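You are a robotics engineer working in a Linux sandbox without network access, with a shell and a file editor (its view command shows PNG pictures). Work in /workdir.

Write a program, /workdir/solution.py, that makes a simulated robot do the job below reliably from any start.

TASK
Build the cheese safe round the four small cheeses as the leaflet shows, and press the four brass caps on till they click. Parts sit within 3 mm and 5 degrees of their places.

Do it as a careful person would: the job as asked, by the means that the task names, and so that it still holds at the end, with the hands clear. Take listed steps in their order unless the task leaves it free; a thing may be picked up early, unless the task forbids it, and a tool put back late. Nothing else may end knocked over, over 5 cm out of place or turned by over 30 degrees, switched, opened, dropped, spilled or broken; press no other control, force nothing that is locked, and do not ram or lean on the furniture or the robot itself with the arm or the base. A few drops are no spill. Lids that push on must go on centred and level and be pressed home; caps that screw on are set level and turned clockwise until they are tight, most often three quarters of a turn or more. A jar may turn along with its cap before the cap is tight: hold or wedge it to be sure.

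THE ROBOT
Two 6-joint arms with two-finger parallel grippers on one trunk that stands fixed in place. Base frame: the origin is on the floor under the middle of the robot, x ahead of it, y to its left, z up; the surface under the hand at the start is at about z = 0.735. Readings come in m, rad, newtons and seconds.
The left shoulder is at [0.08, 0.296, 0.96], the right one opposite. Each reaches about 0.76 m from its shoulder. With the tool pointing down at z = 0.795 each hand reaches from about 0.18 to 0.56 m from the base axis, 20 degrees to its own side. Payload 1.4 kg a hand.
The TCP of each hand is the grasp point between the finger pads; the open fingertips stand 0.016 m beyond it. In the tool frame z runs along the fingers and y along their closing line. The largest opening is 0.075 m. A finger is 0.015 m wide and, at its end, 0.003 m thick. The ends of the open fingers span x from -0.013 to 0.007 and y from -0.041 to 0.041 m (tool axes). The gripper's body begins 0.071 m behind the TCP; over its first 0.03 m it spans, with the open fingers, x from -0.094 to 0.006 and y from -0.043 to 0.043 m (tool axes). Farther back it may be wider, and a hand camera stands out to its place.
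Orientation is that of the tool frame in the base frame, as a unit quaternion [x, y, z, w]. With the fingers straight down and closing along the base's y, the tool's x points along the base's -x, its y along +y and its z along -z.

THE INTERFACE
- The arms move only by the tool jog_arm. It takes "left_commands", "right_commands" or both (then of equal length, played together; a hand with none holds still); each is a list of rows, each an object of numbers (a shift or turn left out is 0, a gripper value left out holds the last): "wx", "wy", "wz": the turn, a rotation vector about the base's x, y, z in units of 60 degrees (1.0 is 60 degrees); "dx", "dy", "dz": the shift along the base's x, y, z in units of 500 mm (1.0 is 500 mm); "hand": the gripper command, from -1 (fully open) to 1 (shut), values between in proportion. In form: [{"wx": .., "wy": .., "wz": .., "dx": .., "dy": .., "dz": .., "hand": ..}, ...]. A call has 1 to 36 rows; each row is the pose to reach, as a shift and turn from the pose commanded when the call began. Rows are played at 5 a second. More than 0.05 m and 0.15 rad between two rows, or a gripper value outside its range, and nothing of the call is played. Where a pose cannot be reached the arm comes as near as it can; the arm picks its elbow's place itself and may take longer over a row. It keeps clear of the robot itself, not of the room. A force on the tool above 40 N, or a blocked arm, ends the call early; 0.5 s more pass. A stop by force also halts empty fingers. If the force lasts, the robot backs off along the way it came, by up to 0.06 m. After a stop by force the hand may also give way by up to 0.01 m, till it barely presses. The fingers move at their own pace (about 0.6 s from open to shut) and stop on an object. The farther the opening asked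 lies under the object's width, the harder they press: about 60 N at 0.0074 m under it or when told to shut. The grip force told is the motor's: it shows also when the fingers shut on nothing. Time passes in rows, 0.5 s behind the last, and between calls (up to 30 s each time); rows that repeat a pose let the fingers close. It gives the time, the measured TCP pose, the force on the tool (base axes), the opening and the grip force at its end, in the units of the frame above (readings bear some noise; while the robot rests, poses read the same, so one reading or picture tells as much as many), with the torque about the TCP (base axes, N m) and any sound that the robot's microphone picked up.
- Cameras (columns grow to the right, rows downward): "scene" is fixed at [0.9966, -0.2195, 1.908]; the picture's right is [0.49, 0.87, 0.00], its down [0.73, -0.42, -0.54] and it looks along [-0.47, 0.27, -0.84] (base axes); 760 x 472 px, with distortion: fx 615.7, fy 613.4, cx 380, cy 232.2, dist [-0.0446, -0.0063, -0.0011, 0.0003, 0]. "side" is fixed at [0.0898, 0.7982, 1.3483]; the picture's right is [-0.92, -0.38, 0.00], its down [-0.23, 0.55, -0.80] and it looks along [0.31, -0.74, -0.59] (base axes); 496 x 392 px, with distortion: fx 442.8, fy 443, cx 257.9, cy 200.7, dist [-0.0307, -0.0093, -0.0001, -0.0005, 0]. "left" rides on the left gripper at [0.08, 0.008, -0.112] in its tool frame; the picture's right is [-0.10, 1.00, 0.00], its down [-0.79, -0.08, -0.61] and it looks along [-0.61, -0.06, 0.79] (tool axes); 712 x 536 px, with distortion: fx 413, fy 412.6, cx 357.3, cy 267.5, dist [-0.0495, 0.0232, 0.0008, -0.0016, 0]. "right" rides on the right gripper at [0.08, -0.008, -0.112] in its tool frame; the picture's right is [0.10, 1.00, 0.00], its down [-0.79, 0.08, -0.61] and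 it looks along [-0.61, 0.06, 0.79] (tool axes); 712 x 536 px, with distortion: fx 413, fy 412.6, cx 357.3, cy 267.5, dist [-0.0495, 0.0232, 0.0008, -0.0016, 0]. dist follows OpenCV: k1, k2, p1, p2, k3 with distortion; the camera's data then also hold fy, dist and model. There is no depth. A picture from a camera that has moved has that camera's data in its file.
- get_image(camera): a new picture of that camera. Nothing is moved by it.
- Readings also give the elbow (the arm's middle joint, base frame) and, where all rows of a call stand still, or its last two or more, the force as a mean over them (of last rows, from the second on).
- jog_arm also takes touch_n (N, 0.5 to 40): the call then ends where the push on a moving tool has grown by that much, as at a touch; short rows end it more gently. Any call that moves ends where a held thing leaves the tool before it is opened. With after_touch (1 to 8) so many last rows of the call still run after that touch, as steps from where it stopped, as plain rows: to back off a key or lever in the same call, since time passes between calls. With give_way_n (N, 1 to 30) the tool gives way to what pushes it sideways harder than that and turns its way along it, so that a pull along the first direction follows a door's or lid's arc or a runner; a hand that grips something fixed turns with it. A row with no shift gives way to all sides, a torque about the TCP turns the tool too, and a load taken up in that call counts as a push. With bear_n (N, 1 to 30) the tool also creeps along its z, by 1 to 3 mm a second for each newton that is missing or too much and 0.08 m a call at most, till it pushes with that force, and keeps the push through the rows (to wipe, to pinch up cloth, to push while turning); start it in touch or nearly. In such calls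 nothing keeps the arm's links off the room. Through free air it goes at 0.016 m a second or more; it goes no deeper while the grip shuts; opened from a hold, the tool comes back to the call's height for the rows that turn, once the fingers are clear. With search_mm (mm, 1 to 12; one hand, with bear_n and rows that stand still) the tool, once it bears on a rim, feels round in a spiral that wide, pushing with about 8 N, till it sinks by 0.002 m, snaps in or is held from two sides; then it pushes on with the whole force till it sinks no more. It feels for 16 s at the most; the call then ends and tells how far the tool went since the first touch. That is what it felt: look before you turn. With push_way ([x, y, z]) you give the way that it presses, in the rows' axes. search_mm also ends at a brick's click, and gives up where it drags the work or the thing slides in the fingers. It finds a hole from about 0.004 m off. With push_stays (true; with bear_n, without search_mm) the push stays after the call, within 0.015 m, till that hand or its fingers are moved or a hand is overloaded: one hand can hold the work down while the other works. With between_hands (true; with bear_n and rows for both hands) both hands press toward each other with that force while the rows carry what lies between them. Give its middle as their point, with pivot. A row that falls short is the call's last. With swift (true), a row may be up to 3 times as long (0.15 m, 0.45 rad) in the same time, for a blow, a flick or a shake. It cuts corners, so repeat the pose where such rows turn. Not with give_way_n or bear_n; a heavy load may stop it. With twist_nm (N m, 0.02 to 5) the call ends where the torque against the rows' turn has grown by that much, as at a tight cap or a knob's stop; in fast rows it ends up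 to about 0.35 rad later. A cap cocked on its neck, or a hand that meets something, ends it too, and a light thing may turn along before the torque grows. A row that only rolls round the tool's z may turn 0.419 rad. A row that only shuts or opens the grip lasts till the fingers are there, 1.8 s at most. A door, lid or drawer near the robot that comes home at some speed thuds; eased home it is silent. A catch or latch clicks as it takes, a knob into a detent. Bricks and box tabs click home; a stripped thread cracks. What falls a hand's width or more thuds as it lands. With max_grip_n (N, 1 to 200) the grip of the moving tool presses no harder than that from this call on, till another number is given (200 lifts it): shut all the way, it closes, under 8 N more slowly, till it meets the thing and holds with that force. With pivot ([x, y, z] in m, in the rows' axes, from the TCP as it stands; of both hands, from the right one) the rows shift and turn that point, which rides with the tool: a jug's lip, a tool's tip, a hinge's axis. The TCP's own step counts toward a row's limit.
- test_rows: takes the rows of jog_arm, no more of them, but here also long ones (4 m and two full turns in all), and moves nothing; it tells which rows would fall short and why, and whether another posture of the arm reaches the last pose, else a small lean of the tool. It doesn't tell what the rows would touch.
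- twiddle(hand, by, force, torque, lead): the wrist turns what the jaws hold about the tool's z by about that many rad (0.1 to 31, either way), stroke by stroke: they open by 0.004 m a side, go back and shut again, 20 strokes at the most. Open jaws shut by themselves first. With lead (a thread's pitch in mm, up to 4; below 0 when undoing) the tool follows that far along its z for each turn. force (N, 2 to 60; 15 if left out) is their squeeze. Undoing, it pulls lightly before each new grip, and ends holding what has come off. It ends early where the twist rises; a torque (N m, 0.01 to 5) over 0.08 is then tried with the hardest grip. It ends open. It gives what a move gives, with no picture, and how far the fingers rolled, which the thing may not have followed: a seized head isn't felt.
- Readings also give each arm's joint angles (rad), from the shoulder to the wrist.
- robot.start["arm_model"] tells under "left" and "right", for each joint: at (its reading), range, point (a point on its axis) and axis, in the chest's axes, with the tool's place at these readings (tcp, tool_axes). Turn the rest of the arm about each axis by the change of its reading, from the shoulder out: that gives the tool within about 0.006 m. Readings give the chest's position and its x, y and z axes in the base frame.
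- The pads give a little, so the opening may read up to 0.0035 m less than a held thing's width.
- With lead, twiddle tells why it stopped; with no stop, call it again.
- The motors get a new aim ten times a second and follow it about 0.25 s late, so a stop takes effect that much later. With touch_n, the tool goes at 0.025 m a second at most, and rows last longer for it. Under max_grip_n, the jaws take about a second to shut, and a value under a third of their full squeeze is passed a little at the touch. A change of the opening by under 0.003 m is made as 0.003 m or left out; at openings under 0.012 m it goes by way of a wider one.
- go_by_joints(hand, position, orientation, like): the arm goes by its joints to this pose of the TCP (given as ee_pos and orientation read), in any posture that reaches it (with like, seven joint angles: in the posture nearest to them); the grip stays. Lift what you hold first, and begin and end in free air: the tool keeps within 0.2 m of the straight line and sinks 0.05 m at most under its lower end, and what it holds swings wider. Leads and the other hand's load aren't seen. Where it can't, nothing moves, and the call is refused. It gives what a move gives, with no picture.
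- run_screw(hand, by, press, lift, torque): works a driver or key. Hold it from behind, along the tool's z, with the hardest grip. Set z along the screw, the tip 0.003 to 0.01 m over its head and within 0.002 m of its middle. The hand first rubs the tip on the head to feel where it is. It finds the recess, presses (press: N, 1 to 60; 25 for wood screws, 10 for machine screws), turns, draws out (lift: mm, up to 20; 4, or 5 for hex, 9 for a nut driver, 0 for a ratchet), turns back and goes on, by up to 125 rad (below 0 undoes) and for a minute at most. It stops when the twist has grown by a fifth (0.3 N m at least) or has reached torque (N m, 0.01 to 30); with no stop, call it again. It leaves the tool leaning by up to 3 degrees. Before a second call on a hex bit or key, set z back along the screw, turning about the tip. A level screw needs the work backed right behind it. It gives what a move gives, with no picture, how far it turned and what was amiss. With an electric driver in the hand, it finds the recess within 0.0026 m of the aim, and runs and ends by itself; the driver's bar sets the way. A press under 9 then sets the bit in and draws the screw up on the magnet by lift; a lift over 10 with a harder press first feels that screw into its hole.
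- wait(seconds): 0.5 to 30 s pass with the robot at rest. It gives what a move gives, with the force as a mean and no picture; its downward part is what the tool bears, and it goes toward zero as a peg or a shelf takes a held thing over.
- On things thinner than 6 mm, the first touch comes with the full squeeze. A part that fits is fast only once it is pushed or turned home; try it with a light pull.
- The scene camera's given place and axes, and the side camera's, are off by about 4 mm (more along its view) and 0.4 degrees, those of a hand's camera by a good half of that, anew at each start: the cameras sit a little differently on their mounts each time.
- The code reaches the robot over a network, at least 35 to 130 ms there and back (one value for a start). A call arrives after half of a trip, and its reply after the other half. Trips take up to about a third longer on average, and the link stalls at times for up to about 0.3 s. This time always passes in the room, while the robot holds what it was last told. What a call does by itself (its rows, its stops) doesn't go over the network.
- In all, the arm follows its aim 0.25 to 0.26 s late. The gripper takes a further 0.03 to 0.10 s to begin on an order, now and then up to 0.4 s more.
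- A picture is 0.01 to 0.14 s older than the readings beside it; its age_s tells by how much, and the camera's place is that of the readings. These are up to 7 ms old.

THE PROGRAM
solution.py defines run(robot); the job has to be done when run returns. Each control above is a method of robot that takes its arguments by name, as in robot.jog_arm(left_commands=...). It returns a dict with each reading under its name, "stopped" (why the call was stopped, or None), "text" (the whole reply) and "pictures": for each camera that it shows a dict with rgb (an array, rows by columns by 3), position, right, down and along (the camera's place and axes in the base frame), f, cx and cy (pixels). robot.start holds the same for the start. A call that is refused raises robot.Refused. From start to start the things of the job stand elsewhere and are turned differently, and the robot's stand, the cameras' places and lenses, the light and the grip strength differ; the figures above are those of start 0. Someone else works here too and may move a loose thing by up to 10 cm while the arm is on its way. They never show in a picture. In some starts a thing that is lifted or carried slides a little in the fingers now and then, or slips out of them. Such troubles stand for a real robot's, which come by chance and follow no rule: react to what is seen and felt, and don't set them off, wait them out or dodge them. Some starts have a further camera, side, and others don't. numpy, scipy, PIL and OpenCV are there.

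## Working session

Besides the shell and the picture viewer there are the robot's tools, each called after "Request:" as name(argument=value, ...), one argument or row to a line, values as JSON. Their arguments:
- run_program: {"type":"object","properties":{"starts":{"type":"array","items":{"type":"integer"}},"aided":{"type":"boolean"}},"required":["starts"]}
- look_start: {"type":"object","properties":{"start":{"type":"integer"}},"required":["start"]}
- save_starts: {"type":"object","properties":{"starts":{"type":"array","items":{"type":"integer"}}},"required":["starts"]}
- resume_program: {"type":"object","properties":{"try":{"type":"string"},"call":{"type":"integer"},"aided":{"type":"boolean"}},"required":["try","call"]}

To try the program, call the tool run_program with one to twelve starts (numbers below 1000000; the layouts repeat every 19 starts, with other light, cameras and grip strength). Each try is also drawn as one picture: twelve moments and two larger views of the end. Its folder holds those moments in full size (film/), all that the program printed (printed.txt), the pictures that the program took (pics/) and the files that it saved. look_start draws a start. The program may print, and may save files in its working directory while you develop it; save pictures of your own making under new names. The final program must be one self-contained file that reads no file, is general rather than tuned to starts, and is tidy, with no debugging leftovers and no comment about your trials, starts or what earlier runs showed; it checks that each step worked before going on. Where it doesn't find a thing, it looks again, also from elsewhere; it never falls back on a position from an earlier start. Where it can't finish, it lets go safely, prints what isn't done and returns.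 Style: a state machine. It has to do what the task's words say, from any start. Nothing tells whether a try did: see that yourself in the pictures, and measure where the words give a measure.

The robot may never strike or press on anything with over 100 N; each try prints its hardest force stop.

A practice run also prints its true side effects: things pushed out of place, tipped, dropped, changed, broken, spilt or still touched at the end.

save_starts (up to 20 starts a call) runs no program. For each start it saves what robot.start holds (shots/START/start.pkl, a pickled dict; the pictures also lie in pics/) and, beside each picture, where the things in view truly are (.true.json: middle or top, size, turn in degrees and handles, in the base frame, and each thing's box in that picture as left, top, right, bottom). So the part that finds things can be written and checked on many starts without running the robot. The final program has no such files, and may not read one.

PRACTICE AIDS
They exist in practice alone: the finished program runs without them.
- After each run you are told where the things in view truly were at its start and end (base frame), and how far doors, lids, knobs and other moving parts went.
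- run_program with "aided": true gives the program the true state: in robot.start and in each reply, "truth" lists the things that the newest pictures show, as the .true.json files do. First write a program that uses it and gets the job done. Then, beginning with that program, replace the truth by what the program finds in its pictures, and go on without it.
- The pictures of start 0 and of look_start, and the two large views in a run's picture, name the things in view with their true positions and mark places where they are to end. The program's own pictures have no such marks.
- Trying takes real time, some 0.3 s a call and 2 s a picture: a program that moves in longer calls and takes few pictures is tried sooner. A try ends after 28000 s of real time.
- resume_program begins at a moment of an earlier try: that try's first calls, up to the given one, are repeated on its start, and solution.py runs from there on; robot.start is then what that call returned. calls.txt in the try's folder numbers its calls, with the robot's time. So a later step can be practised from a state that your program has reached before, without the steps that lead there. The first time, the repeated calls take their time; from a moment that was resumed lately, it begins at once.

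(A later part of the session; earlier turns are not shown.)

View /workdir/v/a.png

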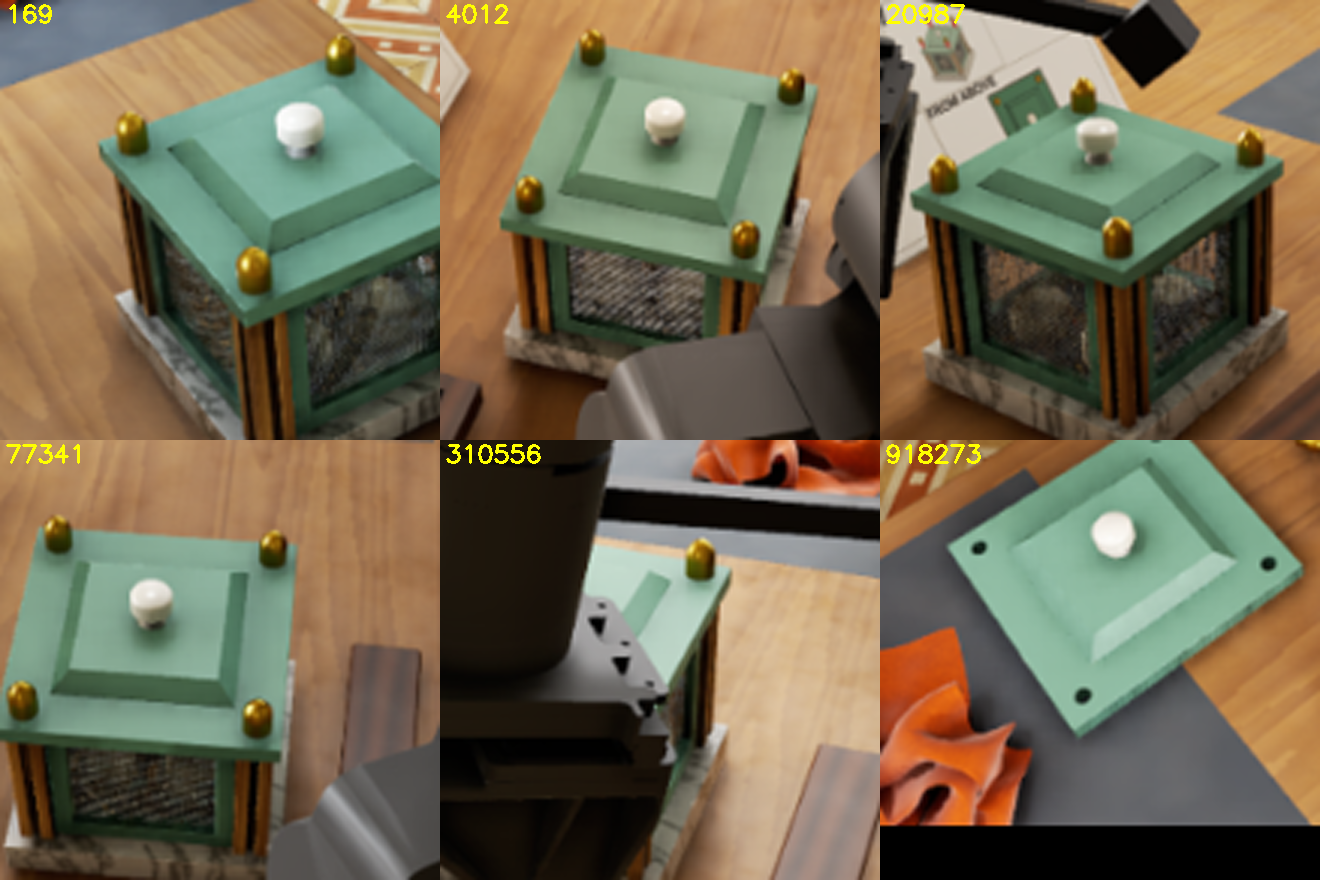

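```bash
cd /workdir; cat src/80_build.py
```

```text
# ---------------------------------------------------------------- the job

MOST_STEPS, MOST_MISHAPS, MOST_ROUNDS, MOST_STROKES, MOST_GLANCES = 600, 24, 4, 8, 7
TONGUE, PITCH = np.array([0.0635, 0, 0]), 5 * DEG


class Builder:
    """The state machine: each state is a method that does one step, checks it and returns the next state."""

    def __init__(self, cell):
        self.cell, self.steps, self.yard, self.eyes = cell, [], None, []
        self.move = self.arm = self.thing = self.how = None
        self.resume = self.overview             # the state that goes on after a mishap
        self.mishaps = self.retries = self.fumbles = self.rounds = self.strokes = self.snaps = 0
        self.weary = False                      # it gives up as soon as the hands are empty

    def run(self):
        state = self.begin
        for count in range(MOST_STEPS + 30):
            try:
                state = state()
            except Trouble as trouble:
                print("mishap:", trouble)
                self.mishaps, self.retries, state = self.mishaps + 1, self.retries + 1, self.recover
            self.weary = count > MOST_STEPS or self.mishaps > MOST_MISHAPS
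            if state is None or self.weary and not (self.arm and self.arm.held):
                break
        self.finish()

    # -- finding the parts

    def begin(self):
        """Takes stock in the first pictures."""
        cell = self.cell
        for name in SIDES:
            cell.see_fingers(cell.lenses[name])
        for name in sorted(cell.lenses, key=lambda name: (name in SIDES, name)):
            cell.scan(cell.lenses[name])
        return self.overview

    def overview(self):
        """With both arms out of the way, the fixed cameras look for what is missing; each hand's camera finds its bearings."""
        cell, self.rounds = self.cell, self.rounds + 1
        if self.rounds > MOST_ROUNDS:
            return None
        self.resume, cell.dropped, cell.unseen[:] = self.survey, [], True
        for thing in cell.things:
            thing.glances, thing.views = 0, []
        for arm in cell.arms.values():
            arm.rest()
        for name in cell.lenses:
            if name not in SIDES:
                cell.scan(cell.shoot(name))
        for arm, base in itertools.product(cell.arms.values(), cell.known("base")):
            cell.glance(base.middle, base, [arm])
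        return self.survey

    def survey(self):
        """The hands' cameras look closely at what is only guessed, and all over the table for what is missing."""
        cell, self.resume = self.cell, self.survey
        guessed = [t for t in cell.known() if not t.sure]
        hunted = [t for t in cell.things if t.fallen and not t.known and t.glances < MOST_GLANCES]
        if hunted:
            cell.hunt(hunted[0], [place.seats()[0] for place in self.free(hunted[0]) + free_slots(cell, hunted[0])])
        elif guessed:
            cell.check(guessed[0])
        elif any(not t.known and not t.fallen for t in cell.things) and cell.unseen.any():
            k = np.argmin(np.linalg.norm(PATCHES - cell.last_loss, axis=1) + 9 * ~cell.unseen)
            cell.unseen[k] = False
            cell.glance(PATCHES[k])
        elif self.steps:
            return self.choose
        elif len(cell.known()) < len(cell.things) and self.rounds < 2 or len(cell.known("base", "rack", "roof")) < 3:
            return self.overview
        else:
            base = cell.known("base")[0]
            self.steps, self.yard = places(base), yard(base, *cell.known("roof", "rack"))
            return self.choose
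        return self.survey

    # -- choosing

    def choose(self):
        """Picks the next move of the leaflet's next step."""
        self.resume = self.choose
        for place in self.steps[-1]:
            if place.thing and place.open:
                return self.clinch
        at = self.stage()
        if at is None:
            return None
        self.move = move = self.rescue(at) or self.early_move(at) or self.next_move(at)
        if move is None:
            return self.overview
        self.arm, self.thing, self.how = move.arm, move.thing, move.how
        note(*describe(self))
        return self.reach

    def stage(self):
        """Which of the leaflet's steps is due; None after the last."""
        return next((k for k, step in enumerate(self.steps) if any(place.open for place in step)), None)

    def loose(self, kind):
        return [t for t in self.cell.known(kind) if not t.home]

    def free(self, thing):
        return [place for place in sum(self.steps, []) if place.kind == thing.kind and not place.thing]

    def rescue(self, at):
        """A post or panel that has fallen is taken before those that it may lean on: to a place or to a slot."""
        for thing in self.loose(self.steps[at][0].kind):
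            for goals in (self.free(thing), free_slots(self.cell, thing)) if thing.fallen and lean(thing.T) > 0.1 else ():
                moves = [Move(self.cell, [thing], goal, whim=0.7 * self.retries) for goal in goals]
                if any(np.isfinite(move.cost) for move in moves) and self.retries % 6 < 5:
                    return min(moves, key=lambda move: move.cost)
        return None

    def early_move(self, at):
        """A part that the growing safe would put out of reach is fetched before."""
        for k in range(at, len(self.steps)):
            for thing in self.loose(self.steps[k][0].kind):
                if thing.kind in ("cheese", "cap") and not thing.handy:
                    with self.cell.when_filled(self.steps[:k + 1]):
                        thing.handy = can_take(self.cell, thing)
                    if not thing.handy and can_take(self.cell, thing):
                        move = detour(self.cell, thing, self.steps[:k + 1], self.yard)
                        if np.isfinite(move.cost):
                            return move
        return None

    def next_move(self, at):
        """A part that sits askew in a place is set again first. Else the hardest open place gets the part that suits it best.
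        Where no part can go straight there, one goes by way of another place or of a spot on the table, or is raked nearer."""
        cell, step, kind, whim = self.cell, self.steps[at], self.steps[at][0].kind, 0.7 * self.retries
        free = [place for place in step if not place.thing]
        askew = [Move(cell, [t], place, whim=whim) for place in free for t in self.loose(kind) if place.holds(t)]
        moves = askew or [Move(cell, self.loose(kind), place, whim=whim) for place in free]
        if kind in FALLEN and any(lean(t.T) < 0.1 for t in self.loose(kind)):
            moves = [m if np.isfinite(m.cost) else Move(cell, [p.thing for p in step if p.thing], m.place) for m in moves]
        good = [m for m in moves if np.isfinite(m.cost)]
        if good:
            return max(good, key=lambda m: (m.thing.home, m.cost))
        for thing in (t for t in self.loose(kind) if t.fallen or kind not in FALLEN):
            move = detour(cell, thing, self.steps[:at + 1], self.yard)
            if not np.isfinite(move.cost) and kind == "cap" and self.strokes < MOST_STROKES:
                move = Stroke(cell, thing, whim + 0.2 * self.strokes)
            if np.isfinite(move.cost):
                return move
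        return None

    # -- taking a part

    def approach(self, grip):
        """Brings the hand, opened just enough, above a grip."""
        arm, how = self.arm, self.how
        if how.wide < arm.opening or arm.room(arm.q[None], how.wide)[0] > 0.005:
            arm.grip(how.wide)
        T, height = self.thing.T @ grip, how.lift + 0.015
        arm.travel(arm.above(moved(T, (way_off(T) - UP) * height), height))
        if how.wide > arm.opening + 0.002:
            arm.grip(how.wide)

    def reach(self):
        """From above the part, makes sure that it is still where it was. Every third try trusts the other views."""
        cell, arm, thing, before = self.cell, self.arm, self.thing, self.thing.T
        self.approach(self.move.grip)
        picture = cell.shoot(arm.side)
        if thing.kind == "cap" and thing.T[2, 3] < TABLE + 0.02:
            doubted = cell.in_view(picture, thing) > (0.6 if self.move.place else 0.95)
        else:
            doubted = cell.study(picture, thing).get(thing) is False and not thing.home
        if doubted and self.retries % 3 < 2:
            thing.sure = False
            cell.scan(picture)
            if not thing.known:
                cell.suspect(thing.middle)
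        way, turn = apart(before @ self.move.grip, thing.T @ self.move.grip)
        note("reach", thing.known, thing.sure, round(way / MM, 1), round(turn / DEG, 1))
        easy = np.isfinite(awkwardness(arm, (thing.T @ self.move.grip)[None], self.how.wide, [thing], 0)[0])
        if thing.known and thing.sure and way < 0.008 and turn < 12 * DEG and easy:
            return self.grasp if self.move.place else self.rake
        self.retries += 1
        return self.survey

    def rake(self):
        """Draws a cap over the table under the fingers, and looks where it has got to."""
        cell, arm, T = self.cell, self.arm, self.thing.T @ self.move.grip
        self.strokes, self.resume = self.strokes + 1, self.survey
        arm.line(moved(T, UP * 0.016))
        arm.settle(moved(T, UP * 0.016), np.zeros(3), 2 * MM, 2, 0.7)
        cell.misplace(self.thing)
        arm.line(T, 0.006)
        note("rake", (arm.T - T)[:3, 3] / MM, arm.force)
        arm.line(moved(T, self.move.way), 0.005)
        note("raked", (arm.T - T)[:3, 3] / MM, arm.force)
        arm.withdraw(0.05)
        cell.scan(cell.shoot(arm.side))
        return self.survey

    def close_in(self, grip):
        arm, thing = self.arm, self.thing
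        arm.line(moved(thing.T @ grip, way_off(thing.T @ grip) * 0.007))
        self.cell.look(arm.side, thing)
        miss = arm.settle(thing.T @ grip, np.zeros(3), 1.5 * MM, 3, 0.7)
        arm.grip(0, self.how.force)
        note("grasp miss", miss / MM, "opening", round(arm.opening / MM, 1))
        if not self.holding():
            thing.loosen(thing.play(3))
            raise Trouble("missed the " + thing.kind)

    def clicked(self):
        """Whether a cap has clicked since it was picked up."""
        return self.thing.kind == "cap" and self.cell.snaps > self.snaps

    def holding(self):
        return -0.005 < self.arm.opening - self.how.width < 0.008

    def grasp(self):
        arm, thing, how, move = self.arm, self.thing, self.how, self.move
        self.close_in(move.grip)
        for place in sum(self.steps, []):
            if place.thing is thing:
                place.empty()
        deep = max((place.entry for place in self.free(thing) if place.holds(thing)), default=0)
        thing.fallen, thing.astray, self.snaps, self.fumbles = False, False, self.cell.snaps, 0
        thing.hand_to(arm)
        arm.held, thing.shape = thing, SHAPES.get("shaded " + thing.kind, thing.shape)
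        thing.local = inv(move.hold) @ move.grip @ thing.local
        thing.local[1, 3] -= apply(thing.local, move.hold[:3, 3])[1]
        thing.loosen(thing.play(1.2) + spread(0.3, 0.8))
        self.resume = self.reconsider
        arm.withdraw(max(how.lift, deep + 0.02))
        self.cell.look(arm.side, thing)
        note("in hand", pose_step(thing.local @ move.hold) * U)
        return self.resume

    # -- putting a part

    def reconsider(self):
        """Picks the seat for the load as it lies in the fingers. A load that has none, or has failed often, is put back."""
        cell, thing, move = self.cell, self.thing, self.move
        if isinstance(move.place, Station) and self.fumbles < 2 and move.revise([move.place]):
            return self.set_down
        free, slots = [place for place in self.free(thing) if place in self.steps[self.stage()]], free_slots(cell, thing)
        rests = [np.eye(4), FALLEN["post"].rest] if thing.kind == "post" else [np.eye(4)]
        stations = [Station(free_poses(cell, thing, self.yard, rest)) for rest in rests]
        planned = [move.place] * (isinstance(move.place, Place) and self.fumbles < 3)
        for choice in (planned, free, slots, stations) if self.fumbles % 6 < 4 and not self.weary else (slots, stations, free):
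            if move.revise(choice):
                note("reconsider", type(move.place).__name__, self.seat()[:3, 3], move.turn, move.short)
                return self.set_down if choice is stations else self.carry
        raise Trouble("no place for the " + thing.kind + " is within reach")

    def seat(self):
        return self.move.place.seats()[self.move.turn]

    def tool_at(self, height):
        """Where the tool is when its load is this high above the seat."""
        return moved(self.seat(), UP * height) @ inv(self.thing.local)

    def offset(self):
        return pose_step(inv(self.seat()) @ self.thing.T)

    def height(self, point=(0, 0, 0)):
        """How high a point of the part is above the seat."""
        return apply(inv(self.seat()) @ self.thing.T, point)[2]

    def sight_load(self, *cameras, seen=()):
        """Looks how the part lies to its carrier. Tells for each thing in sight whether any camera has found it."""
        seen = dict(seen)
        for camera in cameras:
            for thing, found in self.cell.look(camera, self.thing, self.move.place.carrier.thing).items():
                seen[thing] = found or seen.get(thing, False)
            note("   offset", self.offset() * U, true_error(self))
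        return seen

    def let_go(self, opening):
        self.thing.hand_to(None)
        self.arm.held, self.arm.claims = None, []
        self.arm.grip(opening, self.how.force)

    def set_down(self):
        """Puts the load on the table, and looks how it has come to lie."""
        cell, arm, thing = self.cell, self.arm, self.thing
        arm.travel(arm.above(self.tool_at(self.move.short), HOVER))
        cell.look(arm.side, thing)
        arm.line(self.tool_at(self.move.short), 0.008)
        arm.settle(self.tool_at(self.move.short), np.zeros(3), 3 * MM, 1, 0.7)
        self.resume = self.survey
        cell.misplace(thing)
        self.let_go(self.how.wide)
        arm.withdraw(0.05)
        cell.scan(cell.shoot(arm.side))
        return self.survey

    def carry(self):
        """Brings the load above its place, and the other hand to where its camera sees both: anew, while doubt is left."""
        cell, arm, thing, move, place = self.cell, self.arm, self.thing, self.move, self.move.place
        arm.travel(arm.above(self.tool_at(place.entry), max(HOVER, place.near)))
        thing.loosen(thing.play(0.5))
        self.sight_load(arm.side)
        arm.steer(arm.above(self.tool_at(place.entry), place.near))
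        arm.claims = [arm.joints_for(self.tool_at(h))[0] for h in (place.entry, place.entry / 2, 0)]
        spot, carrier, seen = self.seat()[:3, 3] + UP * (place.entry + 0.01), place.carrier.thing, {}
        for view in range(3):
            self.eyes = [arm.other.side] * cell.watch(arm.other, thing, carrier, spot, view + self.retries > 0) + [arm.side]
            seen = self.sight_load(*self.eyes, seen=seen)
            note("doubt", np.sqrt(np.linalg.eigvalsh(cell.belief.doubt(carrier, thing)[:2, :2]).max()) / MM)
            if np.linalg.eigvalsh(cell.belief.doubt(carrier, thing)[:2, :2]).max() < (0.45 * MM) ** 2:
                break
        if not any(found for t, found in seen.items() if t.home or t.kind == "base") and cell.follow(cell.known("base")[0]):
            raise Trouble("the safe has been shifted")
        if not seen.get(thing, self.retries > 0 and self.holding()):
            raise Trouble("lost sight of the " + thing.kind)
        turn = move.turn
        if not move.revise([place]):
            raise Trouble("the " + thing.kind + " lies badly in the fingers")
        if move.turn != turn:
            return self.carry
        if thing.kind == "panel" and not isinstance(place, Slot):
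            return self.slot_in
        return self.tuck if thing.kind in ("rack", "post") else self.lower

    def push(self, T, point, force):
        return self.arm.pushing(self.arm.joints_for(T)[0], apply(T, point), force)

    def tuck(self):
        """A square foot into a square hole: tilted, one corner dips in, slides into the hole's corner, and the rest follows."""
        arm, thing, seat = self.arm, self.thing, self.seat()
        half, tilt, dip = {"post": (6, 10 * DEG, -0.001), "rack": (55.5, 7 * DEG, -0.007)}[thing.kind]

        def at(corner, height, back, tilt):
            low, way = np.r_[corner * half * MM, 0], unit(np.r_[corner, 0])
            T = pose(rot(np.cross(UP, way) * tilt), low - way * back + UP * (self.move.place.entry + height))
            return seat @ T @ pose(None, -low) @ inv(thing.local)

        costs = awkwardness(arm, np.array([at(c, 0, 0, tilt) for c in CORNERS]), self.how.width, [thing], -1)
        corner = CORNERS[np.argmin(costs + self.cell.rng.uniform(0, 0.3 + self.retries, 4))]
        tip, way = apply(thing.local, np.r_[corner * half * MM, 0]), seat[:3, :3] @ unit(np.r_[corner, 0])
        arm.line(at(corner, 0.006, 0.0045, tilt))
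        arm.settle(at(corner, 0.006, 0.0045, tilt), tip, 1.2 * MM, 3, 0.7)
        arm.steer(self.push(at(corner, dip, 0.0045, tilt), tip, -3 * UP), step=0.004)
        arm.jiggle(self.push(at(corner, dip, 0, tilt), tip, 3 * way - 3.5 * UP), 0.5)
        note("slide", self.offset() * U, arm.force)
        arm.steer(self.push(at(corner, min(dip, -0.003), 0, 0), tip, 1.5 * way - 5 * UP), step=0.006)
        note("right", self.offset() * U, arm.force)
        return self.press_home

    def dip(self, aim, point, within, depth):
        """Lines a point of the load up just above where it lies at the pose aim (given from the seat), and lets it sink."""
        arm, thing = self.arm, self.thing
        for _ in range(5):
            tip = apply(thing.local, point)
            start = arm.nodded(arm.joints_for(self.seat() @ aim @ inv(thing.local))[0], tip, -0.005)
            arm.settle(arm.frames(start)[-1], tip, 0.6 * within, 4, 0.7)
            self.sight_load(*self.eyes)
            tip, height = apply(thing.local, point), self.height(point) - apply(aim, point)[2]
            miss = apply(inv(self.seat()) @ arm.frames(arm.nodded(arm.q, tip, height))[-1], tip) - apply(aim, point)
            note("miss", miss / MM, round(height / MM, 1))
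            if height > 0.017:
                raise Trouble("the " + thing.kind + " is caught on something")
            if np.linalg.norm(miss[:2]) < within:
                break
        arm.steer(arm.nodded(arm.joints_for_reported(arm.aim), tip, height + depth), step=0.003)
        note("nod", (apply(inv(self.seat()) @ thing.T, point) - apply(aim, point)) / MM, arm.force)

    def lower(self):
        within = {"cheese": 1.8, "roof": 1.5}.get(self.thing.kind, 1.3) * MM
        self.dip(shift(0, 0, self.move.place.entry), np.zeros(3), within, 0.007)
        return self.press_home

    def slot_in(self):
        """A panel goes in tilted: first one tongue, then the other, each a little clear of its groove's floor."""
        arm, thing, entry = self.arm, self.thing, self.move.place.entry

        def aim(low, end):
            return pose(ry(low * PITCH), end * (TONGUE - (0.0017, 0, 0)) + UP * entry) @ pose(None, -end * TONGUE)

        tools = np.array([self.seat() @ aim(low, low) @ inv(thing.local) for low in (1, -1)])
        costs = awkwardness(arm, tools, self.how.width, [thing], -1)
        low = (1, -1)[np.argmin(costs + self.cell.rng.uniform(0, 0.3 + self.retries, 2))]
        arm.steer(arm.above(self.tool_at(entry), 0.014), step=0.008)
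        for end in (low, -low):
            self.dip(aim(low, end), end * TONGUE, 1.1 * MM, 0.009)
            if self.height(end * TONGUE) > entry - 0.004:
                deeper = moved(self.seat() @ aim(low, end), -0.006 * UP) @ inv(thing.local)
                arm.jiggle(self.push(deeper, apply(thing.local, end * TONGUE), -UP), 0.7)
                note("jiggle", self.height(end * TONGUE) / MM, arm.force)
            if self.height(end * TONGUE) > entry - 0.003:
                raise Trouble("the panel rests on a post")
        arm.jiggle(arm.joints_for(self.tool_at(entry - 0.02))[0], 0.4)
        note("level", self.offset() * U, arm.force)
        arm.line(self.tool_at(self.move.short + 0.004), 0.008)
        return self.press_home

    def press_home(self):
        arm, thing, short = self.arm, self.thing, self.move.short
        force = {"cheese": 1.5, "cap": 2, "panel": 4}.get(thing.kind, 7) * (short == 0)
        arm.jiggle(self.push(self.tool_at(short), thing.local[:3, 3], -force * UP), 0.6)
        note("press", self.offset() * U, arm.force)
        arm.steer(arm.joints_for(self.tool_at(max(short, self.height())))[0], step=0.008)
        thing.loosen(thing.play(1))
        self.sight_load(*self.eyes)
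        if self.height() > self.move.place.slack or np.linalg.norm(self.offset()[:2]) > 0.007:
            raise Trouble("the " + thing.kind + " did not go down")
        return self.release

    def release(self):
        self.resume = self.inspect
        self.let_go(self.how.ajar)
        self.arm.withdraw(0.04)
        return self.inspect

    def inspect(self):
        """Looks, from new sides if need be, whether the part sits in its place."""
        cell, thing, place, carrier = self.cell, self.thing, self.move.place, self.move.place.carrier.thing
        high = (self.move.short + place.proud) / 2
        thing.reset(inv(carrier.T) @ moved(self.seat(), UP * high), spread(np.array([1.5, 1.5, 1.5 + high / MM]), 2), carrier)
        seen = self.sight_load(*self.eyes).get(thing)
        for arm in (self.arm, self.arm.other):
            if not (seen and place.suits(self.offset())) and cell.watch(arm, thing, carrier, thing.middle, True):
                seen = self.sight_load(arm.side).get(thing) or seen
        if not seen and not self.clicked():
            cell.misplace(thing)
            return self.survey
        if place.suits(self.offset()) or self.clicked():
            place.fill(thing, self.seat())
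            self.retries, self.rounds, cell.dropped = 0 if thing.home else self.retries, 1, []
            return self.choose
        self.resume = self.choose
        raise Trouble("the " + thing.kind + " sits askew")

    def clinch(self):
        """Takes a cap anew from above, and presses harder and harder until it clicks. If that fails twice, it is set anew."""
        cell, place = self.cell, next(place for place in self.steps[-1] if place.thing and place.open)
        self.thing, self.how = thing, how = place.thing, HANDLING["cap"]
        if not self.clicked():
            place.presses += 1
            upright = 4 * lean(how.grips @ pose(DOWN)) ** 2 + cell.rng.uniform(0, min(1, place.presses - 1), len(how.grips))
            costs = {arm: cost_to_take(arm, thing, how, thing.T) + upright for arm in cell.arms.values()}
            self.arm = arm = min(costs, key=lambda arm: costs[arm].min())
            grip = how.grips[costs[arm].argmin()]
            note("clinch", arm.side, costs[arm].min(), lean(grip @ pose(DOWN)) / DEG)
            self.approach(grip)
            cell.look(arm.side, thing)
            self.close_in(grip)
            q = arm.q
            for force in (10, 16, 22, 27, 32, 36):
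                if not self.clicked():
                    arm.steer(arm.pushing(q, thing.T[:3, 3], -force * UP), step=0.012)
                    note("clinch", force, (arm.T - arm.frames(q)[-1])[:3, 3] / MM, arm.force)
            arm.steer(q, step=0.015)
            arm.grip(how.ajar)
            arm.withdraw(0.04)
        if not self.clicked():
            if place.presses == 2:
                place.empty()
                thing.loosen(thing.play(3))
            raise Trouble("the cap did not click")
        place.done, self.retries = True, 0
        return self.choose

    # -- mishaps and the end

    def recover(self):
        """The hand backs off. A load that it still holds is tried again; one that is gone is sought."""
        arm, thing = self.arm, self.thing
        for each in self.cell.arms.values():
            each.claims = []
            if not each.aim_known:
                each.set_aim()
        if arm is None:
            return self.resume
        with contextlib.suppress(Trouble):
            if self.retries > 1 or arm.room(arm.q[None])[0] < min(0.01, arm.room(arm.q[None], ignore=[arm.other])[0]):
                arm.other.rest(False)
        over = arm.held and np.linalg.norm(self.offset()[:2]) < 0.03
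        if arm.held and not self.holding():
            thing.hand_to(None)
            arm.held, self.resume = None, self.inspect if over and isinstance(self.move.place, Place) else self.survey
            if self.resume == self.survey:
                self.cell.misplace(thing)
        if over and arm.held and self.clicked():
            return self.release
        if arm.held:
            self.fumbles += 1
            thing.loosen(thing.play(2))
        elif arm.opening < self.how.ajar - 0.003:
            arm.grip(self.how.ajar)
        if over and arm.held and self.height() < self.move.place.entry + HOVER:
            arm.withdraw(self.move.place.entry + HOVER + 0.005 - self.height())
        elif not arm.held and arm.room(arm.q[None], ignore=[arm.other])[0] < 0.01:
            arm.withdraw(0.03)
        return self.resume

    def unload(self):
        """Lowers a load for which no place was found as far as there is room below it, and lets go."""
        arm = self.arm
        with contextlib.suppress(Trouble):
            q, spare = arm.joints_for(moved(arm.T, -UP * np.arange(0, 0.4, 0.004)[:, None]))
            free = np.cumprod((arm.room(q) > -0.002) & (spare > 0))
            arm.steer(*q[:max(1, free.sum())], step=0.008)
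        self.let_go(self.how.ajar)
        arm.withdraw(0.04)

    def finish(self):
        """Empties the hands, takes them away, and tells what is not done."""
        with contextlib.suppress(Trouble):
            if self.arm and self.arm.held:
                self.unload()
        for arm in self.cell.arms.values():
            with contextlib.suppress(Trouble):
                arm.rest()
        left = collections.Counter(place.kind for place in sum(self.steps or places(None), []) if not place.done)
        undone = ", ".join(f"{count} x {kind}" for kind, count in left.items())
        print("Not done: " + undone if undone else "The cheese safe is built.")


def run(robot):
    Builder(Cell(robot)).run()
```

```bash
cd /workdir; ls runs/053_start310556 runs/053_start310556/film; ls runs/053_start310556/pics | tail -12; cat src/70_cell.py
```

```text
runs/053_start310556:
calls.txt
film
film.png
pics
printed.txt
solution.py

runs/053_start310556/film:
00_0s.png
01_42s.png
02_97s.png
03_137s.png
04_224s.png
05_366s.png
06_512s.png
07_786s.png
08_919s.png
09_1073s.png
10_1321s.png
11_1527s.png
854_left.json
854_left.png
855_right.json
855_right.png
858_left.json
858_left.png
859_right.json
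859_right.png
864_left.json
864_left.png
866_left.json
866_left.png


# ---------------------------------------------------------------- the table as the robot knows it

KIT = {"base": 1, "roof": 1, "holder": 1, "panel": 4, "stand": 1, "post": 4, "leaflet": 1, "rack": 1, "cheese": 4, "cap": 4}
TURNS = {SHAPES["rack"]: (range(0, 180, 30), 8), SHAPES["bare cap"]: (range(0, 360, 45), 16),
         SHAPES["cheese"]: (range(0, 180, 20), 9), SHAPES["leaflet"]: ((-4, 0, 4), 3)}
LANDMARKS = {"base": 3.0, "roof": 2.0, "panel": 1.0, "rack": 0.8, "post": 0.5}      # how surely each is fitted
PATCHES = spots(np.arange(0.23, 0.84, 0.05), np.arange(-0.5, 0.51, 0.05), TABLE + 0.01)
CHART = np.stack(np.meshgrid(np.arange(120) * 0.01, np.arange(200) * 0.01 - 1, indexing="ij"), -1)


class Thing(Frame):
    def __init__(self, belief, kind):
        super().__init__(belief, np.eye(4), spread(1, 1))
        self.kind, self.shape = kind, SHAPES[kind]
        self.known = self.sure = self.home = False          # found, seen from near by, in its place
        self.glances = 0                                    # spent on it since it was last found
        self.handy = False                                  # will be within reach when its turn comes
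        self.astray = False                                 # it has got away from the hand or from its spot
        self.fallen, self.views = False, []                 # for a post or panel that has got away: the looks for it since
        self.members, self.whole = [], None                 # the parts that stand fast in it, and its shape with them

    @property
    def looks(self):
        return self.whole if self.members else self.shape

    def carry(self, members):
        self.members, self.whole = members, joined(self.shape, [(t.local, t.shape) for t in members])

    @property
    def hand(self):
        return self.parent if isinstance(self.parent, Arm) else None

    @property
    def middle(self):
        return apply(self.T, self.shape.middle)

    def play(self, size):
        """The covariance of a slip by about this many mm: in the fingers if it is held, else where it stands."""
        if self.hand:
            A, cov = adjoint(inv(self.local)), spread(np.array([1, 0.2, 1]) * size, np.array([0.4, 1.5, 0.4]) * size)
        else:
            A = adjoint(inv(self.T) @ pose(None, self.middle))
            cov = spread(size, size) if self.fallen else spread(np.array([1, 1, 0.3]) * size, np.array([0.3, 0.3, 1.5]) * size)
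        return A @ cov @ A.T


class Cell:
    """The robot, its cameras and the things before it."""

    def __init__(self, robot):
        self.robot, self.belief, self.rng = robot, Belief(), np.random.default_rng(0)
        self.arms = {side: Arm(self, side) for side in SIDES}
        self.left, self.right = self.arms.values()
        self.left.other, self.right.other = self.right, self.left
        self.cameras, self.lenses = {}, {}
        self.things = [Thing(self.belief, kind) for kind, count in KIT.items() for _ in range(count)]
        for name, data in robot.start["pictures"].items():
            self.lenses[name] = Picture(name, data)
            if name in SIDES:
                self.cameras[name] = Frame(self.belief, MOUNTS[name], spread(np.array([1.3, 1.3, 3]), 0.22), self.arms[name])
            else:
                self.cameras[name] = Frame(self.belief, self.lenses[name].given, spread(np.array([4, 4, 8]), 0.4))
        self.imagined, self.dropped, self.watched, self.unseen = [], [], [], np.ones(len(PATCHES), bool)
        self.last_loss, self.snaps = PATCHES.mean(0), 0
        self.ground = 0.16 + 3 * np.maximum(CHART[..., 0] - 0.6, 0)

    def call(self, control, **arguments):
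        """Uses a control of the robot, and counts the snaps that it hears."""
        try:
            reply = getattr(self.robot, control)(**arguments)
        except self.robot.Refused as refusal:
            raise Trouble(str(refusal)) from refusal
        self.snaps += any(sound in str(reply.get("heard")) for sound in ("snap", "click"))
        return reply

    def known(self, *kinds):
        return [t for t in self.things if t.known and (not kinds or t.kind in kinds)]

    def obstacles(self, ignore=()):
        gone = {place.kind for place in self.imagined}
        there = [t for t in self.known() if t not in ignore and t.kind not in gone and not t.hand]
        return [(t.T, t.shape) for t in there] + [(place.seats()[0], SHAPES[place.kind]) for place in self.imagined]

    @contextlib.contextmanager
    def when_filled(self, steps):
        """Plans made meanwhile reckon with the safe as it will stand after some steps."""
        self.imagined = sum(steps, [])
        try:
            yield
        finally:
            self.imagined = []

    def chart(self):
        """Sets how low the arms may go. They keep high until the tall things are known, and always away from the kit."""
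        sure = [t for t in self.known() if t.sure]
        kinds = {t.kind for t in sure}
        if {"holder", "stand"} <= kinds:
            away = np.min([np.linalg.norm(CHART - t.middle[:2], axis=-1) - t.shape.radius for t in sure], 0)
            ground = np.maximum(away - 0.1, -0.004) + 3 * np.maximum(CHART[..., 0] - 0.6, 0) * ("leaflet" not in kinds)
            self.ground = np.minimum(self.ground, ground)
        if "leaflet" in kinds:
            self.ground = np.minimum(self.ground, 0.16)

    def floor(self, P):
        i, j = (np.clip((P[..., k] - CHART[0, 0, k]) / 0.01, 0, CHART.shape[k] - 1).astype(int) for k in (0, 1))
        return TABLE + self.ground[i, j]

    def shoot(self, camera):
        return Picture(camera, self.call("get_image", camera=camera)["pictures"][camera])

    def blockers(self, but=None, postures=None):
        """All that may hide a thing from a camera: (pose, shape) pairs."""
        found = [(t.T, t.shape) for t in self.known() if not but or t not in (but, *but.members)]
        for arm in self.arms.values():
            F = arm.frames((postures or {}).get(arm, arm.q))
            found += [(F[-1], hand_shape(round(arm.opening / MM)))] + [(F[k], shape) for k, shape in LIMBS]
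        return found

    def sight(self, picture, camera_pose, shape, blockers):
        """A function that tells which edges of a shape the picture shows, at a pose in the camera's axes."""
        others = [(inv(T) @ camera_pose, other) for T, other in blockers]

        def visible(T):
            E = shape.seen_from(inv(T)[:3, 3])
            P = apply(T, E[:, AT])
            shown = picture.shows(P)
            return E[shown][~hidden(others, P[shown])]
        return visible

    def see_fingers(self, picture):
        """Learns from the fingers' outline how a hand's camera sits on it."""
        arm, camera = self.arms[picture.camera], self.cameras[picture.camera]
        edges = hand_shape(round(arm.opening / MM, 1)).edges
        fit = Fit(picture, lambda T: edges, inv(camera.local), self.belief.doubt(camera, arm), self.rng)
        if fit.share > 0.6:
            self.belief.learn(camera, arm, fit.information * 0.5, fit.evidence * 0.5)
        return fit

    def match(self, picture, thing, slips=()):
        camera = self.cameras[picture.camera]
        visible = self.sight(picture, camera.T, thing.looks, self.blockers(thing))
        return Fit(picture, visible, self.belief.relative(camera, thing)[0], self.belief.doubt(camera, thing, slips),
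                   self.rng, thing.shape.rough)

    def in_view(self, picture, thing):
        """The share of a thing's edges that the picture should show."""
        camera = self.cameras[picture.camera]
        T = self.belief.relative(camera, thing)[0]
        if not picture.shows(apply(T, thing.looks.balls[::7, :3])).any():
            return 0.0
        shown = self.sight(picture, camera.T, thing.looks, self.blockers(thing))(T)
        return len(shown) / np.clip(len(thing.looks.seen_from(inv(T)[:3, 3])), 1, 300) * (len(shown) >= 14)

    def look(self, camera, *wanted):
        return self.study(self.shoot(camera), *wanted)

    def study(self, picture, *wanted):
        """Learns from a few landmarks and the wanted things in a picture. Tells for each in sight whether it was found."""
        eye, members = self.cameras[picture.camera], [m for t in self.things for m in t.members]
        shares = {t: self.in_view(picture, t) for t in self.known() if t in wanted or t.kind in LANDMARKS and t not in members}
        worth = {t: share * LANDMARKS.get(t.kind, 0.2) / max(0.2, np.linalg.norm(t.T[:3, 3] - eye.T[:3, 3]))
                 for t, share in shares.items() if share > (0.15 if t in wanted else 0.25)}
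        seen, arm = {}, eye.parent
        for k, t in enumerate(sorted(worth, key=worth.get, reverse=True)):
            if k < 4 or t in wanted:
                first = arm and t.kind in ("base", "roof") and not t.hand and not any(seen.values()) and shares[t] > 0.25
                seen[t] = self.see(picture, t, 0.62, [arm.wobble(3), arm.wobble(9)] if first else [])
        for t in wanted:
            if seen.get(t) is False and t.kind != "base":
                seen[t] = self.see(picture, t, 0.55, self.excuses(t, arm))
        self.watched = [t for t in wanted if seen.get(t) and t.hand not in (None, arm)]
        return seen

    def excuses(self, thing, arm):
        """The slips that may be why the camera on an arm doesn't find a thing where it should be."""
        slips = [(thing, thing.play(size)) for size in ((2, 6, 14) if thing.hand and thing.kind in LANDMARKS else (2, 6))]
        if not thing.hand:
            return [] if thing.home else slips
        if thing.hand is not arm:
            return [thing.hand.wobble(3)] + slips
        return [] if thing in self.watched else slips

    def see(self, picture, thing, least, slips=()):
        """Fits one thing and learns from it. One of some slips is believed if it fits much better with that."""
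        def merit(fit):
            return fit.share * (fit.surprise < 30)

        fit, (node, more) = self.match(picture, thing), (thing, 0)
        for slip in slips:
            other = self.match(picture, thing, [slip]) if merit(fit) < 0.8 else fit
            if merit(other) > max(0.66, merit(fit) + 0.12):
                fit, (node, more) = other, slip
        if merit(fit) > least:
            node.loosen(more)
            self.belief.learn(self.cameras[picture.camera], thing, fit.information, fit.evidence)
        return bool(merit(fit) > least)

    def best_pose(self, picture, clue, seed, blockers):
        """Fits a shape near a seed, in all the turns that colours don't tell apart. Gives the best fit's merit and pose.
        A lying cap is tried once more from that pose, as its two ends look much alike."""
        eye, shape, cap = self.cameras[picture.camera].T, clue.shape, clue.shape is SHAPES["bare cap"]
        visible, (turns, yaw) = self.sight(picture, eye, shape, blockers), TURNS.get(shape, ((0,), 5))

        def tried(T, turn, sideways, yaw):
            middle = apply(T, shape.middle)
            T = pose(rz(turn * DEG), middle) @ moved(T, -middle)
            fit = Fit(picture, visible, inv(eye) @ T, clue.doubt(T, sideways, yaw), self.rng, shape.rough)
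            if fit.count <= 0.4 * len(shape.seen_from(inv(fit.T)[:3, 3])):
                return 0.0, T
            return fit.share - 0.1 * fit.misfit + (0.25 * hollowness(picture, fit.T) if cap else 0), eye @ fit.T

        if shape in (SHAPES["bare cap"], SHAPES["cheese"]) and lean(seed) < 1:
            turns, yaw = (0,), 0.1
        fits = [tried(seed, turn, 0.8 * clue.step / MM, yaw) for turn in turns]
        merit, T = max(fits, key=lambda fit: fit[0])
        if cap and lean(seed) > 1 and merit > 0.5:
            fits += [tried(T, turn, 1.2, 8) for turn in (0, 90, 180, 270)]
        return max(fits, key=lambda fit: fit[0])

    def near(self, picture, thing):
        return np.linalg.norm(thing.middle - self.cameras[picture.camera].T[:3, 3]) < 0.4 + 1.2 * thing.shape.radius

    def seek(self, picture, kind, former):
        """Looks all over a picture, and at some former poses, for the missing things of a kind. Takes in what it finds."""
        missing = [t for t in self.things if t.kind == kind and not t.known]
        if not missing or kind not in CLUES:
            return
        eye, blockers, found = self.cameras[picture.camera].T, self.blockers(), []
        free = unexplained(picture, eye, [(T, shape.solids) for T, shape in blockers])
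        missing.sort(key=lambda t: not t.astray)
        for clue in (clue for clue in CLUES[kind] if missing[0].astray or not clue.rare):
            seeds = clue.seeds(picture, eye, free)
            seeds += [(0.8, T) for T in former if abs(lean(T) - lean(clue.rest)) < 0.3]
            if kind == "cap":
                seeds = [(score - clutter(picture, eye, apply(T, clue.shape.middle)), T) for score, T in seeds]
            for score, seed in sorted(seeds, key=lambda seed: -seed[0])[:len(missing) + len(former) + 3]:
                merit, T = self.best_pose(picture, clue, seed, blockers)
                if merit > 0.55 and merit + 0.5 * score > clue.worth:
                    found.append((merit + 0.5 * score, T, clue))
        for merit, T, clue in sorted(found, key=lambda entry: -entry[0]):
            core = apply(T, clue.shape.middle + 0.7 * (clue.shape.balls[:, :3] - clue.shape.middle))
            decoy = self.guesses_at(kind, apply(T, clue.shape.middle), 0.02) > (5 if picture.camera in SIDES else 0)
            if missing and not decoy and clearance(np.c_[core, 0 * core[:, 0]][None], self.obstacles())[0] > 0:
                self.take_in(picture, missing.pop(0), clue, T)
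                note("  found", kind, apply(T, clue.shape.middle), round(merit, 2))

    def guesses_at(self, kind, spot, within):
        """How often a thing of this kind has been guessed at a spot, and dropped."""
        return sum(k == kind and np.linalg.norm(spot - other) < within for k, other in self.dropped)

    def take_in(self, picture, thing, clue, T):
        """Enters a thing that has been found. A cap, being small, and a cheese that may have tumbled have to be found twice."""
        eye = self.cameras[picture.camera]
        thing.reset(T, clue.doubt(T, 15, 12))
        visible = self.sight(picture, eye.T, clue.shape, self.blockers())
        fit = Fit(picture, visible, inv(eye.T) @ T, clue.doubt(T, 2, 2), self.rng, clue.shape.rough)
        if fit.count:
            self.belief.learn(eye, thing, fit.information, fit.evidence)
        thing.shape, thing.known, thing.sure, thing.glances = clue.shape, True, False, 0
        plain = self.near(picture, thing) and fit.share > 0.7 and self.in_view(picture, thing) > 0.6
        twice = thing.kind == "cap" or thing.kind == "cheese" and thing.astray
        if thing.kind == "leaflet" or plain and (not twice or self.guesses_at(thing.kind, thing.middle, 0.008)):
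            self.confirm(thing)

    def confirm(self, thing):
        """A thing has been seen from near by. The parts that stand in it now count one by one."""
        thing.shape, thing.sure, thing.glances = SHAPES[thing.kind], True, 0
        kind, poses = ROWS.get(thing.kind, (None, ()))
        for part, local in zip((t for t in self.things if t.kind == kind), poses):
            part.reset(local, spread(np.array([0.7, 0.7, 0.4]), 0.6), thing)
            part.known = part.sure = True

    def lose(self, thing):
        thing.known = thing.sure = thing.handy = False
        thing.fallen, thing.views, thing.glances = thing.kind in FALLEN, [], 0

    def suspect(self, spot):
        """Begins a search anew, from a spot outwards."""
        self.unseen[:], self.last_loss = True, spot

    def misplace(self, thing):
        """A part has got away from where it was."""
        self.lose(thing)
        self.suspect(thing.middle)
        thing.astray = True
        for other in self.known(*FALLEN) if thing.fallen else ():
            if not other.home and np.linalg.norm(other.middle - thing.middle) < 0.2:
                other.loosen(spread(1, np.array([3, 3, 1])))

    def hunt(self, thing, haunts):
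        """Looks from a new side at where a post or panel got away.
        Seeks it in the last few such views: anywhere near, and at some likely poses."""
        clue, spot, thing.glances = FALLEN[thing.kind], np.r_[thing.middle[:2], TABLE + 0.04], thing.glances + 1
        picture = self.glance(spot, shun=[eye[:3, 3] for _, eye, _ in thing.views])
        if picture:
            view = picture, self.cameras[picture.camera].T, {arm: arm.q for arm in self.arms.values()}
            thing.views = thing.views[-4:] + [view]
        if len(thing.views) < 3:
            return
        unlike = [SHAPES[kind] for kind in ("base", *ROWS, *FALLEN) if kind != thing.kind]
        scenes = [(picture, eye, self.blockers(None, postures)) for picture, eye, postures in thing.views]
        views = [(picture, eye, unexplained(picture, eye, [(T, s.painted or s.solids) for T, s in blockers if s not in unlike]))
                 for picture, eye, blockers in scenes]

        def merit(T):
            fits = [Fit(picture, self.sight(picture, eye, clue.shape, blockers), inv(eye) @ T, clue.doubt(T, 3, 3), self.rng)
                    for picture, eye, blockers in scenes]
            return sum(fit.count * fit.share for fit in fits) / (sum(fit.count for fit in fits) + 40)

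        poses = [clue.turned(T, R) for T in clue.guesses(views, spot, self.obstacles(), self.rng) for R in clue.turns]
        rated = [(merit(T), T) for T in poses] + [(merit(T) + 0.04, T) for T in (thing.T, *haunts)]
        best, T = max(rated, key=lambda entry: entry[0])
        note("hunt", round(best, 2), apply(T, clue.shape.middle), round(lean(T) / DEG))
        if best > 0.72 - 0.02 * thing.glances:
            if thing.kind == "panel":       # its foot and its top look alike; it has come down on its foot
                T = min(T, clue.turned(T, rx(np.pi)), key=lambda T: np.linalg.norm((T[:3, 3] - spot)[:2]) + 2 * T[2, 3])
            T = max(T @ about_z(4 if thing.kind == "post" else 2), key=lambda T: T[2, :3] @ clue.rest[2, :3])
            thing.reset(T, clue.doubt(T, 4, 3))
            thing.known, thing.views = True, []
            self.confirm(thing)
            self.glance(thing.middle, thing)

    def follow(self, base):
        """The fixed camera looks whether the safe has been shifted, and finds it again."""
        picture, eye = self.shoot("scene"), self.cameras["scene"].T
        if self.in_view(picture, base) < 0.3 or self.see(picture, base, 0.6):
            return False
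        visible, doubt = self.sight(picture, eye, base.looks, self.blockers(base)), CLUES["base"][0].doubt(base.T, 18, 12)
        ways = np.arange(-2, 3) * 0.04
        fits = [Fit(picture, visible, inv(eye) @ moved(base.T, way), doubt, self.rng) for way in spots(ways, ways, 0)]
        best = max(fits, key=lambda fit: fit.share * (fit.count > 60))
        if best.share * (best.count > 60) < 0.68 or apart(base.T, eye @ best.T)[0] < 0.008:
            return False
        base.local = eye @ best.T
        base.loosen(CLUES["base"][0].doubt(base.T, 5, 3))
        self.see(picture, base, 0.6)
        return True

    def check(self, thing):
        """Looks closely at a thing that is only guessed. What no close look confirms is dropped."""
        thing.glances += 1
        self.glance(thing.middle, thing)
        if thing.known and not thing.sure and thing.glances > 3:
            self.dropped += [(thing.kind, thing.middle)] * 3
            self.lose(thing)

    def scan(self, picture, *wanted):
        """Takes stock in a picture: checks what was only seen from afar, and seeks what is missing."""
        eye = self.cameras[picture.camera]
        guessed = [t for t in self.known() if not t.sure and self.near(picture, t) and self.in_view(picture, t) > 0.6]
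        seen = self.study(picture, *{t: 0 for t in (*guessed, *wanted) if t.kind not in ("rack", "cheese", "cap")})
        if np.trace(self.belief.doubt(None, eye)[3:, 3:]) > (1.5 * DEG) ** 2 and self.known("base"):
            return
        for thing in guessed:
            if seen.get(thing) and thing.kind != "rack":
                self.confirm(thing)
            else:
                self.lose(thing)
                self.dropped.append((thing.kind, thing.middle))
                note("  again", thing.kind, thing.middle)
        former = [t.T for t in guessed if t.kind == "cap"]
        for kind in KIT:
            self.seek(picture, kind, former if kind == "cap" else [])
        if picture.camera in SIDES:
            self.unseen &= ~self.in_sight(self.arms[picture.camera], self.arms[picture.camera].q, PATCHES)
        self.chart()

    def in_sight(self, arm, q, P, but=None):
        """Which points a hand's camera sees well from a posture."""
        eye = arm.frames(q)[-1] @ self.cameras[arm.side].local
        P = apply(inv(eye), P)
        good = self.lenses[arm.side].shows(P, 25) & (np.linalg.norm(P, axis=1) < 0.4 + (1.2 * but.shape.radius if but else 0.1))
        good[good] = ~hidden([(inv(T) @ eye, shape) for T, shape in self.blockers(but, {arm: q})], P[good])
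        return good

    def glance(self, spot, thing=None, arms=None, shun=()):
        """Brings an empty hand to where its camera sees a spot, or a thing there, and most of what else is in doubt.
        It keeps away from the places to shun. Gives the picture, if there was a way."""
        guessed = [t for t in self.known() if not t.sure]
        others = np.vstack([PATCHES[self.unseen], *(t.middle + UP * t.shape.radius for t in guessed)])
        worth = np.r_[np.full(self.unseen.sum(), 0.01), np.full(len(guessed), 0.15)]
        own = apply(thing.T, thing.shape.balls[::1 + len(thing.shape.balls) // 40, :3]) if thing else spot + hoop(40, 0) * MM
        marks = [(t.T[:3, 3] + 0.08 * np.c_[CORNERS, (0.3,) * 4], t) for t in self.known("base", "roof") if t is not thing]
        views, steep = [], bool(thing and thing.astray and thing.kind == "cheese")      # from above it is plain how it lies
        for arm in arms or [arm for arm in self.arms.values() if not arm.held]:
            for q in self.vantages(arm, spot, (0.3, 0.36) if thing is None or thing.shape.radius < 0.1 else (0.36, 0.46))[:40]:
                merit = 4 * self.in_sight(arm, q, own, thing).mean() + self.in_sight(arm, q, others) @ worth
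                merit += 0.5 * max((self.in_sight(arm, q, *mark).mean() for mark in marks), default=0) - arm.stride(arm.q, q)
                eye = apply(arm.frames(q)[-1], MOUNTS[arm.side][:3, 3])
                merit += 12 * min((np.linalg.norm(eye - p) for p in shun), default=0) + 5 * steep * unit(eye - spot)[2]
                views.append((merit, arm, q))
        for _, arm, q in sorted(views, key=lambda view: -view[0])[:4]:
            try:
                arm.travel(q)
            except NoWay:
                continue
            picture = self.shoot(arm.side)
            self.scan(picture, *[thing] * bool(thing and thing.fallen))
            return picture
        return None

    def vantages(self, arm, spot, ranges=(0.2, 0.25, 0.32, 0.42)):
        """Free postures from which a hand's camera sees a spot just past the fingertips; the nearer ones first."""
        way, slope, far, roll = (a.ravel() for a in np.meshgrid(np.arange(0, 360, 20) * DEG, np.arange(15, 80, 15) * DEG,
                                                                ranges, np.arange(-80, 81, 40) * DEG))
        R = rz(way) @ ry(slope) @ np.array([[0, 0, 1.0], [1, 0, 0], [0, 1, 0]]) @ rz(roll)
        eyes = spot - R[:, :, 2] * far[:, None]
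        q, spare = arm.joints_for(pose(R @ rx(-15 * DEG), eyes) @ inv(self.cameras[arm.side].local), 1)
        order = [k for k in np.argsort(far + self.rng.uniform(0, 0.15, len(far))) if spare[k] > 0.12][:260]
        return q[order][arm.room(q[order], WIDEST) > 0.03] if order else q[:0]

    def information(self, arm, q, thing, origin):
        """What a hand's camera would tell of a thing from a posture, in the axes of a pose."""
        eye, lens = arm.frames(q)[-1] @ self.cameras[arm.side].local, self.lenses[arm.side]
        T = inv(eye) @ thing.T
        edges = self.sight(lens, eye, thing.looks, self.blockers(thing, {arm: q}))(T)
        if len(edges) < 14:
            return np.zeros((6, 6))
        slope = Outline(lens, edges, T).slope @ adjoint(inv(thing.T) @ origin)
        return slope.T @ slope / (0.5 + len(edges) / 100)

    def watch(self, arm, thing, carrier, spot, anew=False):
        """Brings an empty hand to where its camera best tells how a thing lies to its carrier, at a spot."""
        origin = pose(None, spot)
        A = adjoint(inv(origin) @ thing.T)
        prior = np.linalg.inv(9 * A @ self.belief.doubt(carrier, thing) @ A.T + spread(0.7, 0.7))
        scale = np.array([1, 1, 0.3, 0.03, 0.03, 0.06]) ** 2

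        def doubt_after(q):
            own = self.information(arm, q, thing, origin)
            rest = self.information(arm, q, carrier, origin) + np.linalg.inv(spread(3, 0.7))
            after = np.linalg.inv(prior + own @ np.linalg.solve(own + rest, rest))
            return np.sqrt(np.diag(after) @ scale) + 0.1 * MM * arm.stride(arm.q, q) * (-1 if anew else 1)

        stay = [arm.q] if arm.room(arm.q[None])[0] > 0.025 and not anew else []
        for q in sorted(stay + list(self.vantages(arm, spot)[:36]), key=doubt_after)[:3]:
            try:
                if arm.stride(arm.q, q) > 0:
                    arm.travel(q, False)
                return True
            except NoWay:
                continue
        return False
```

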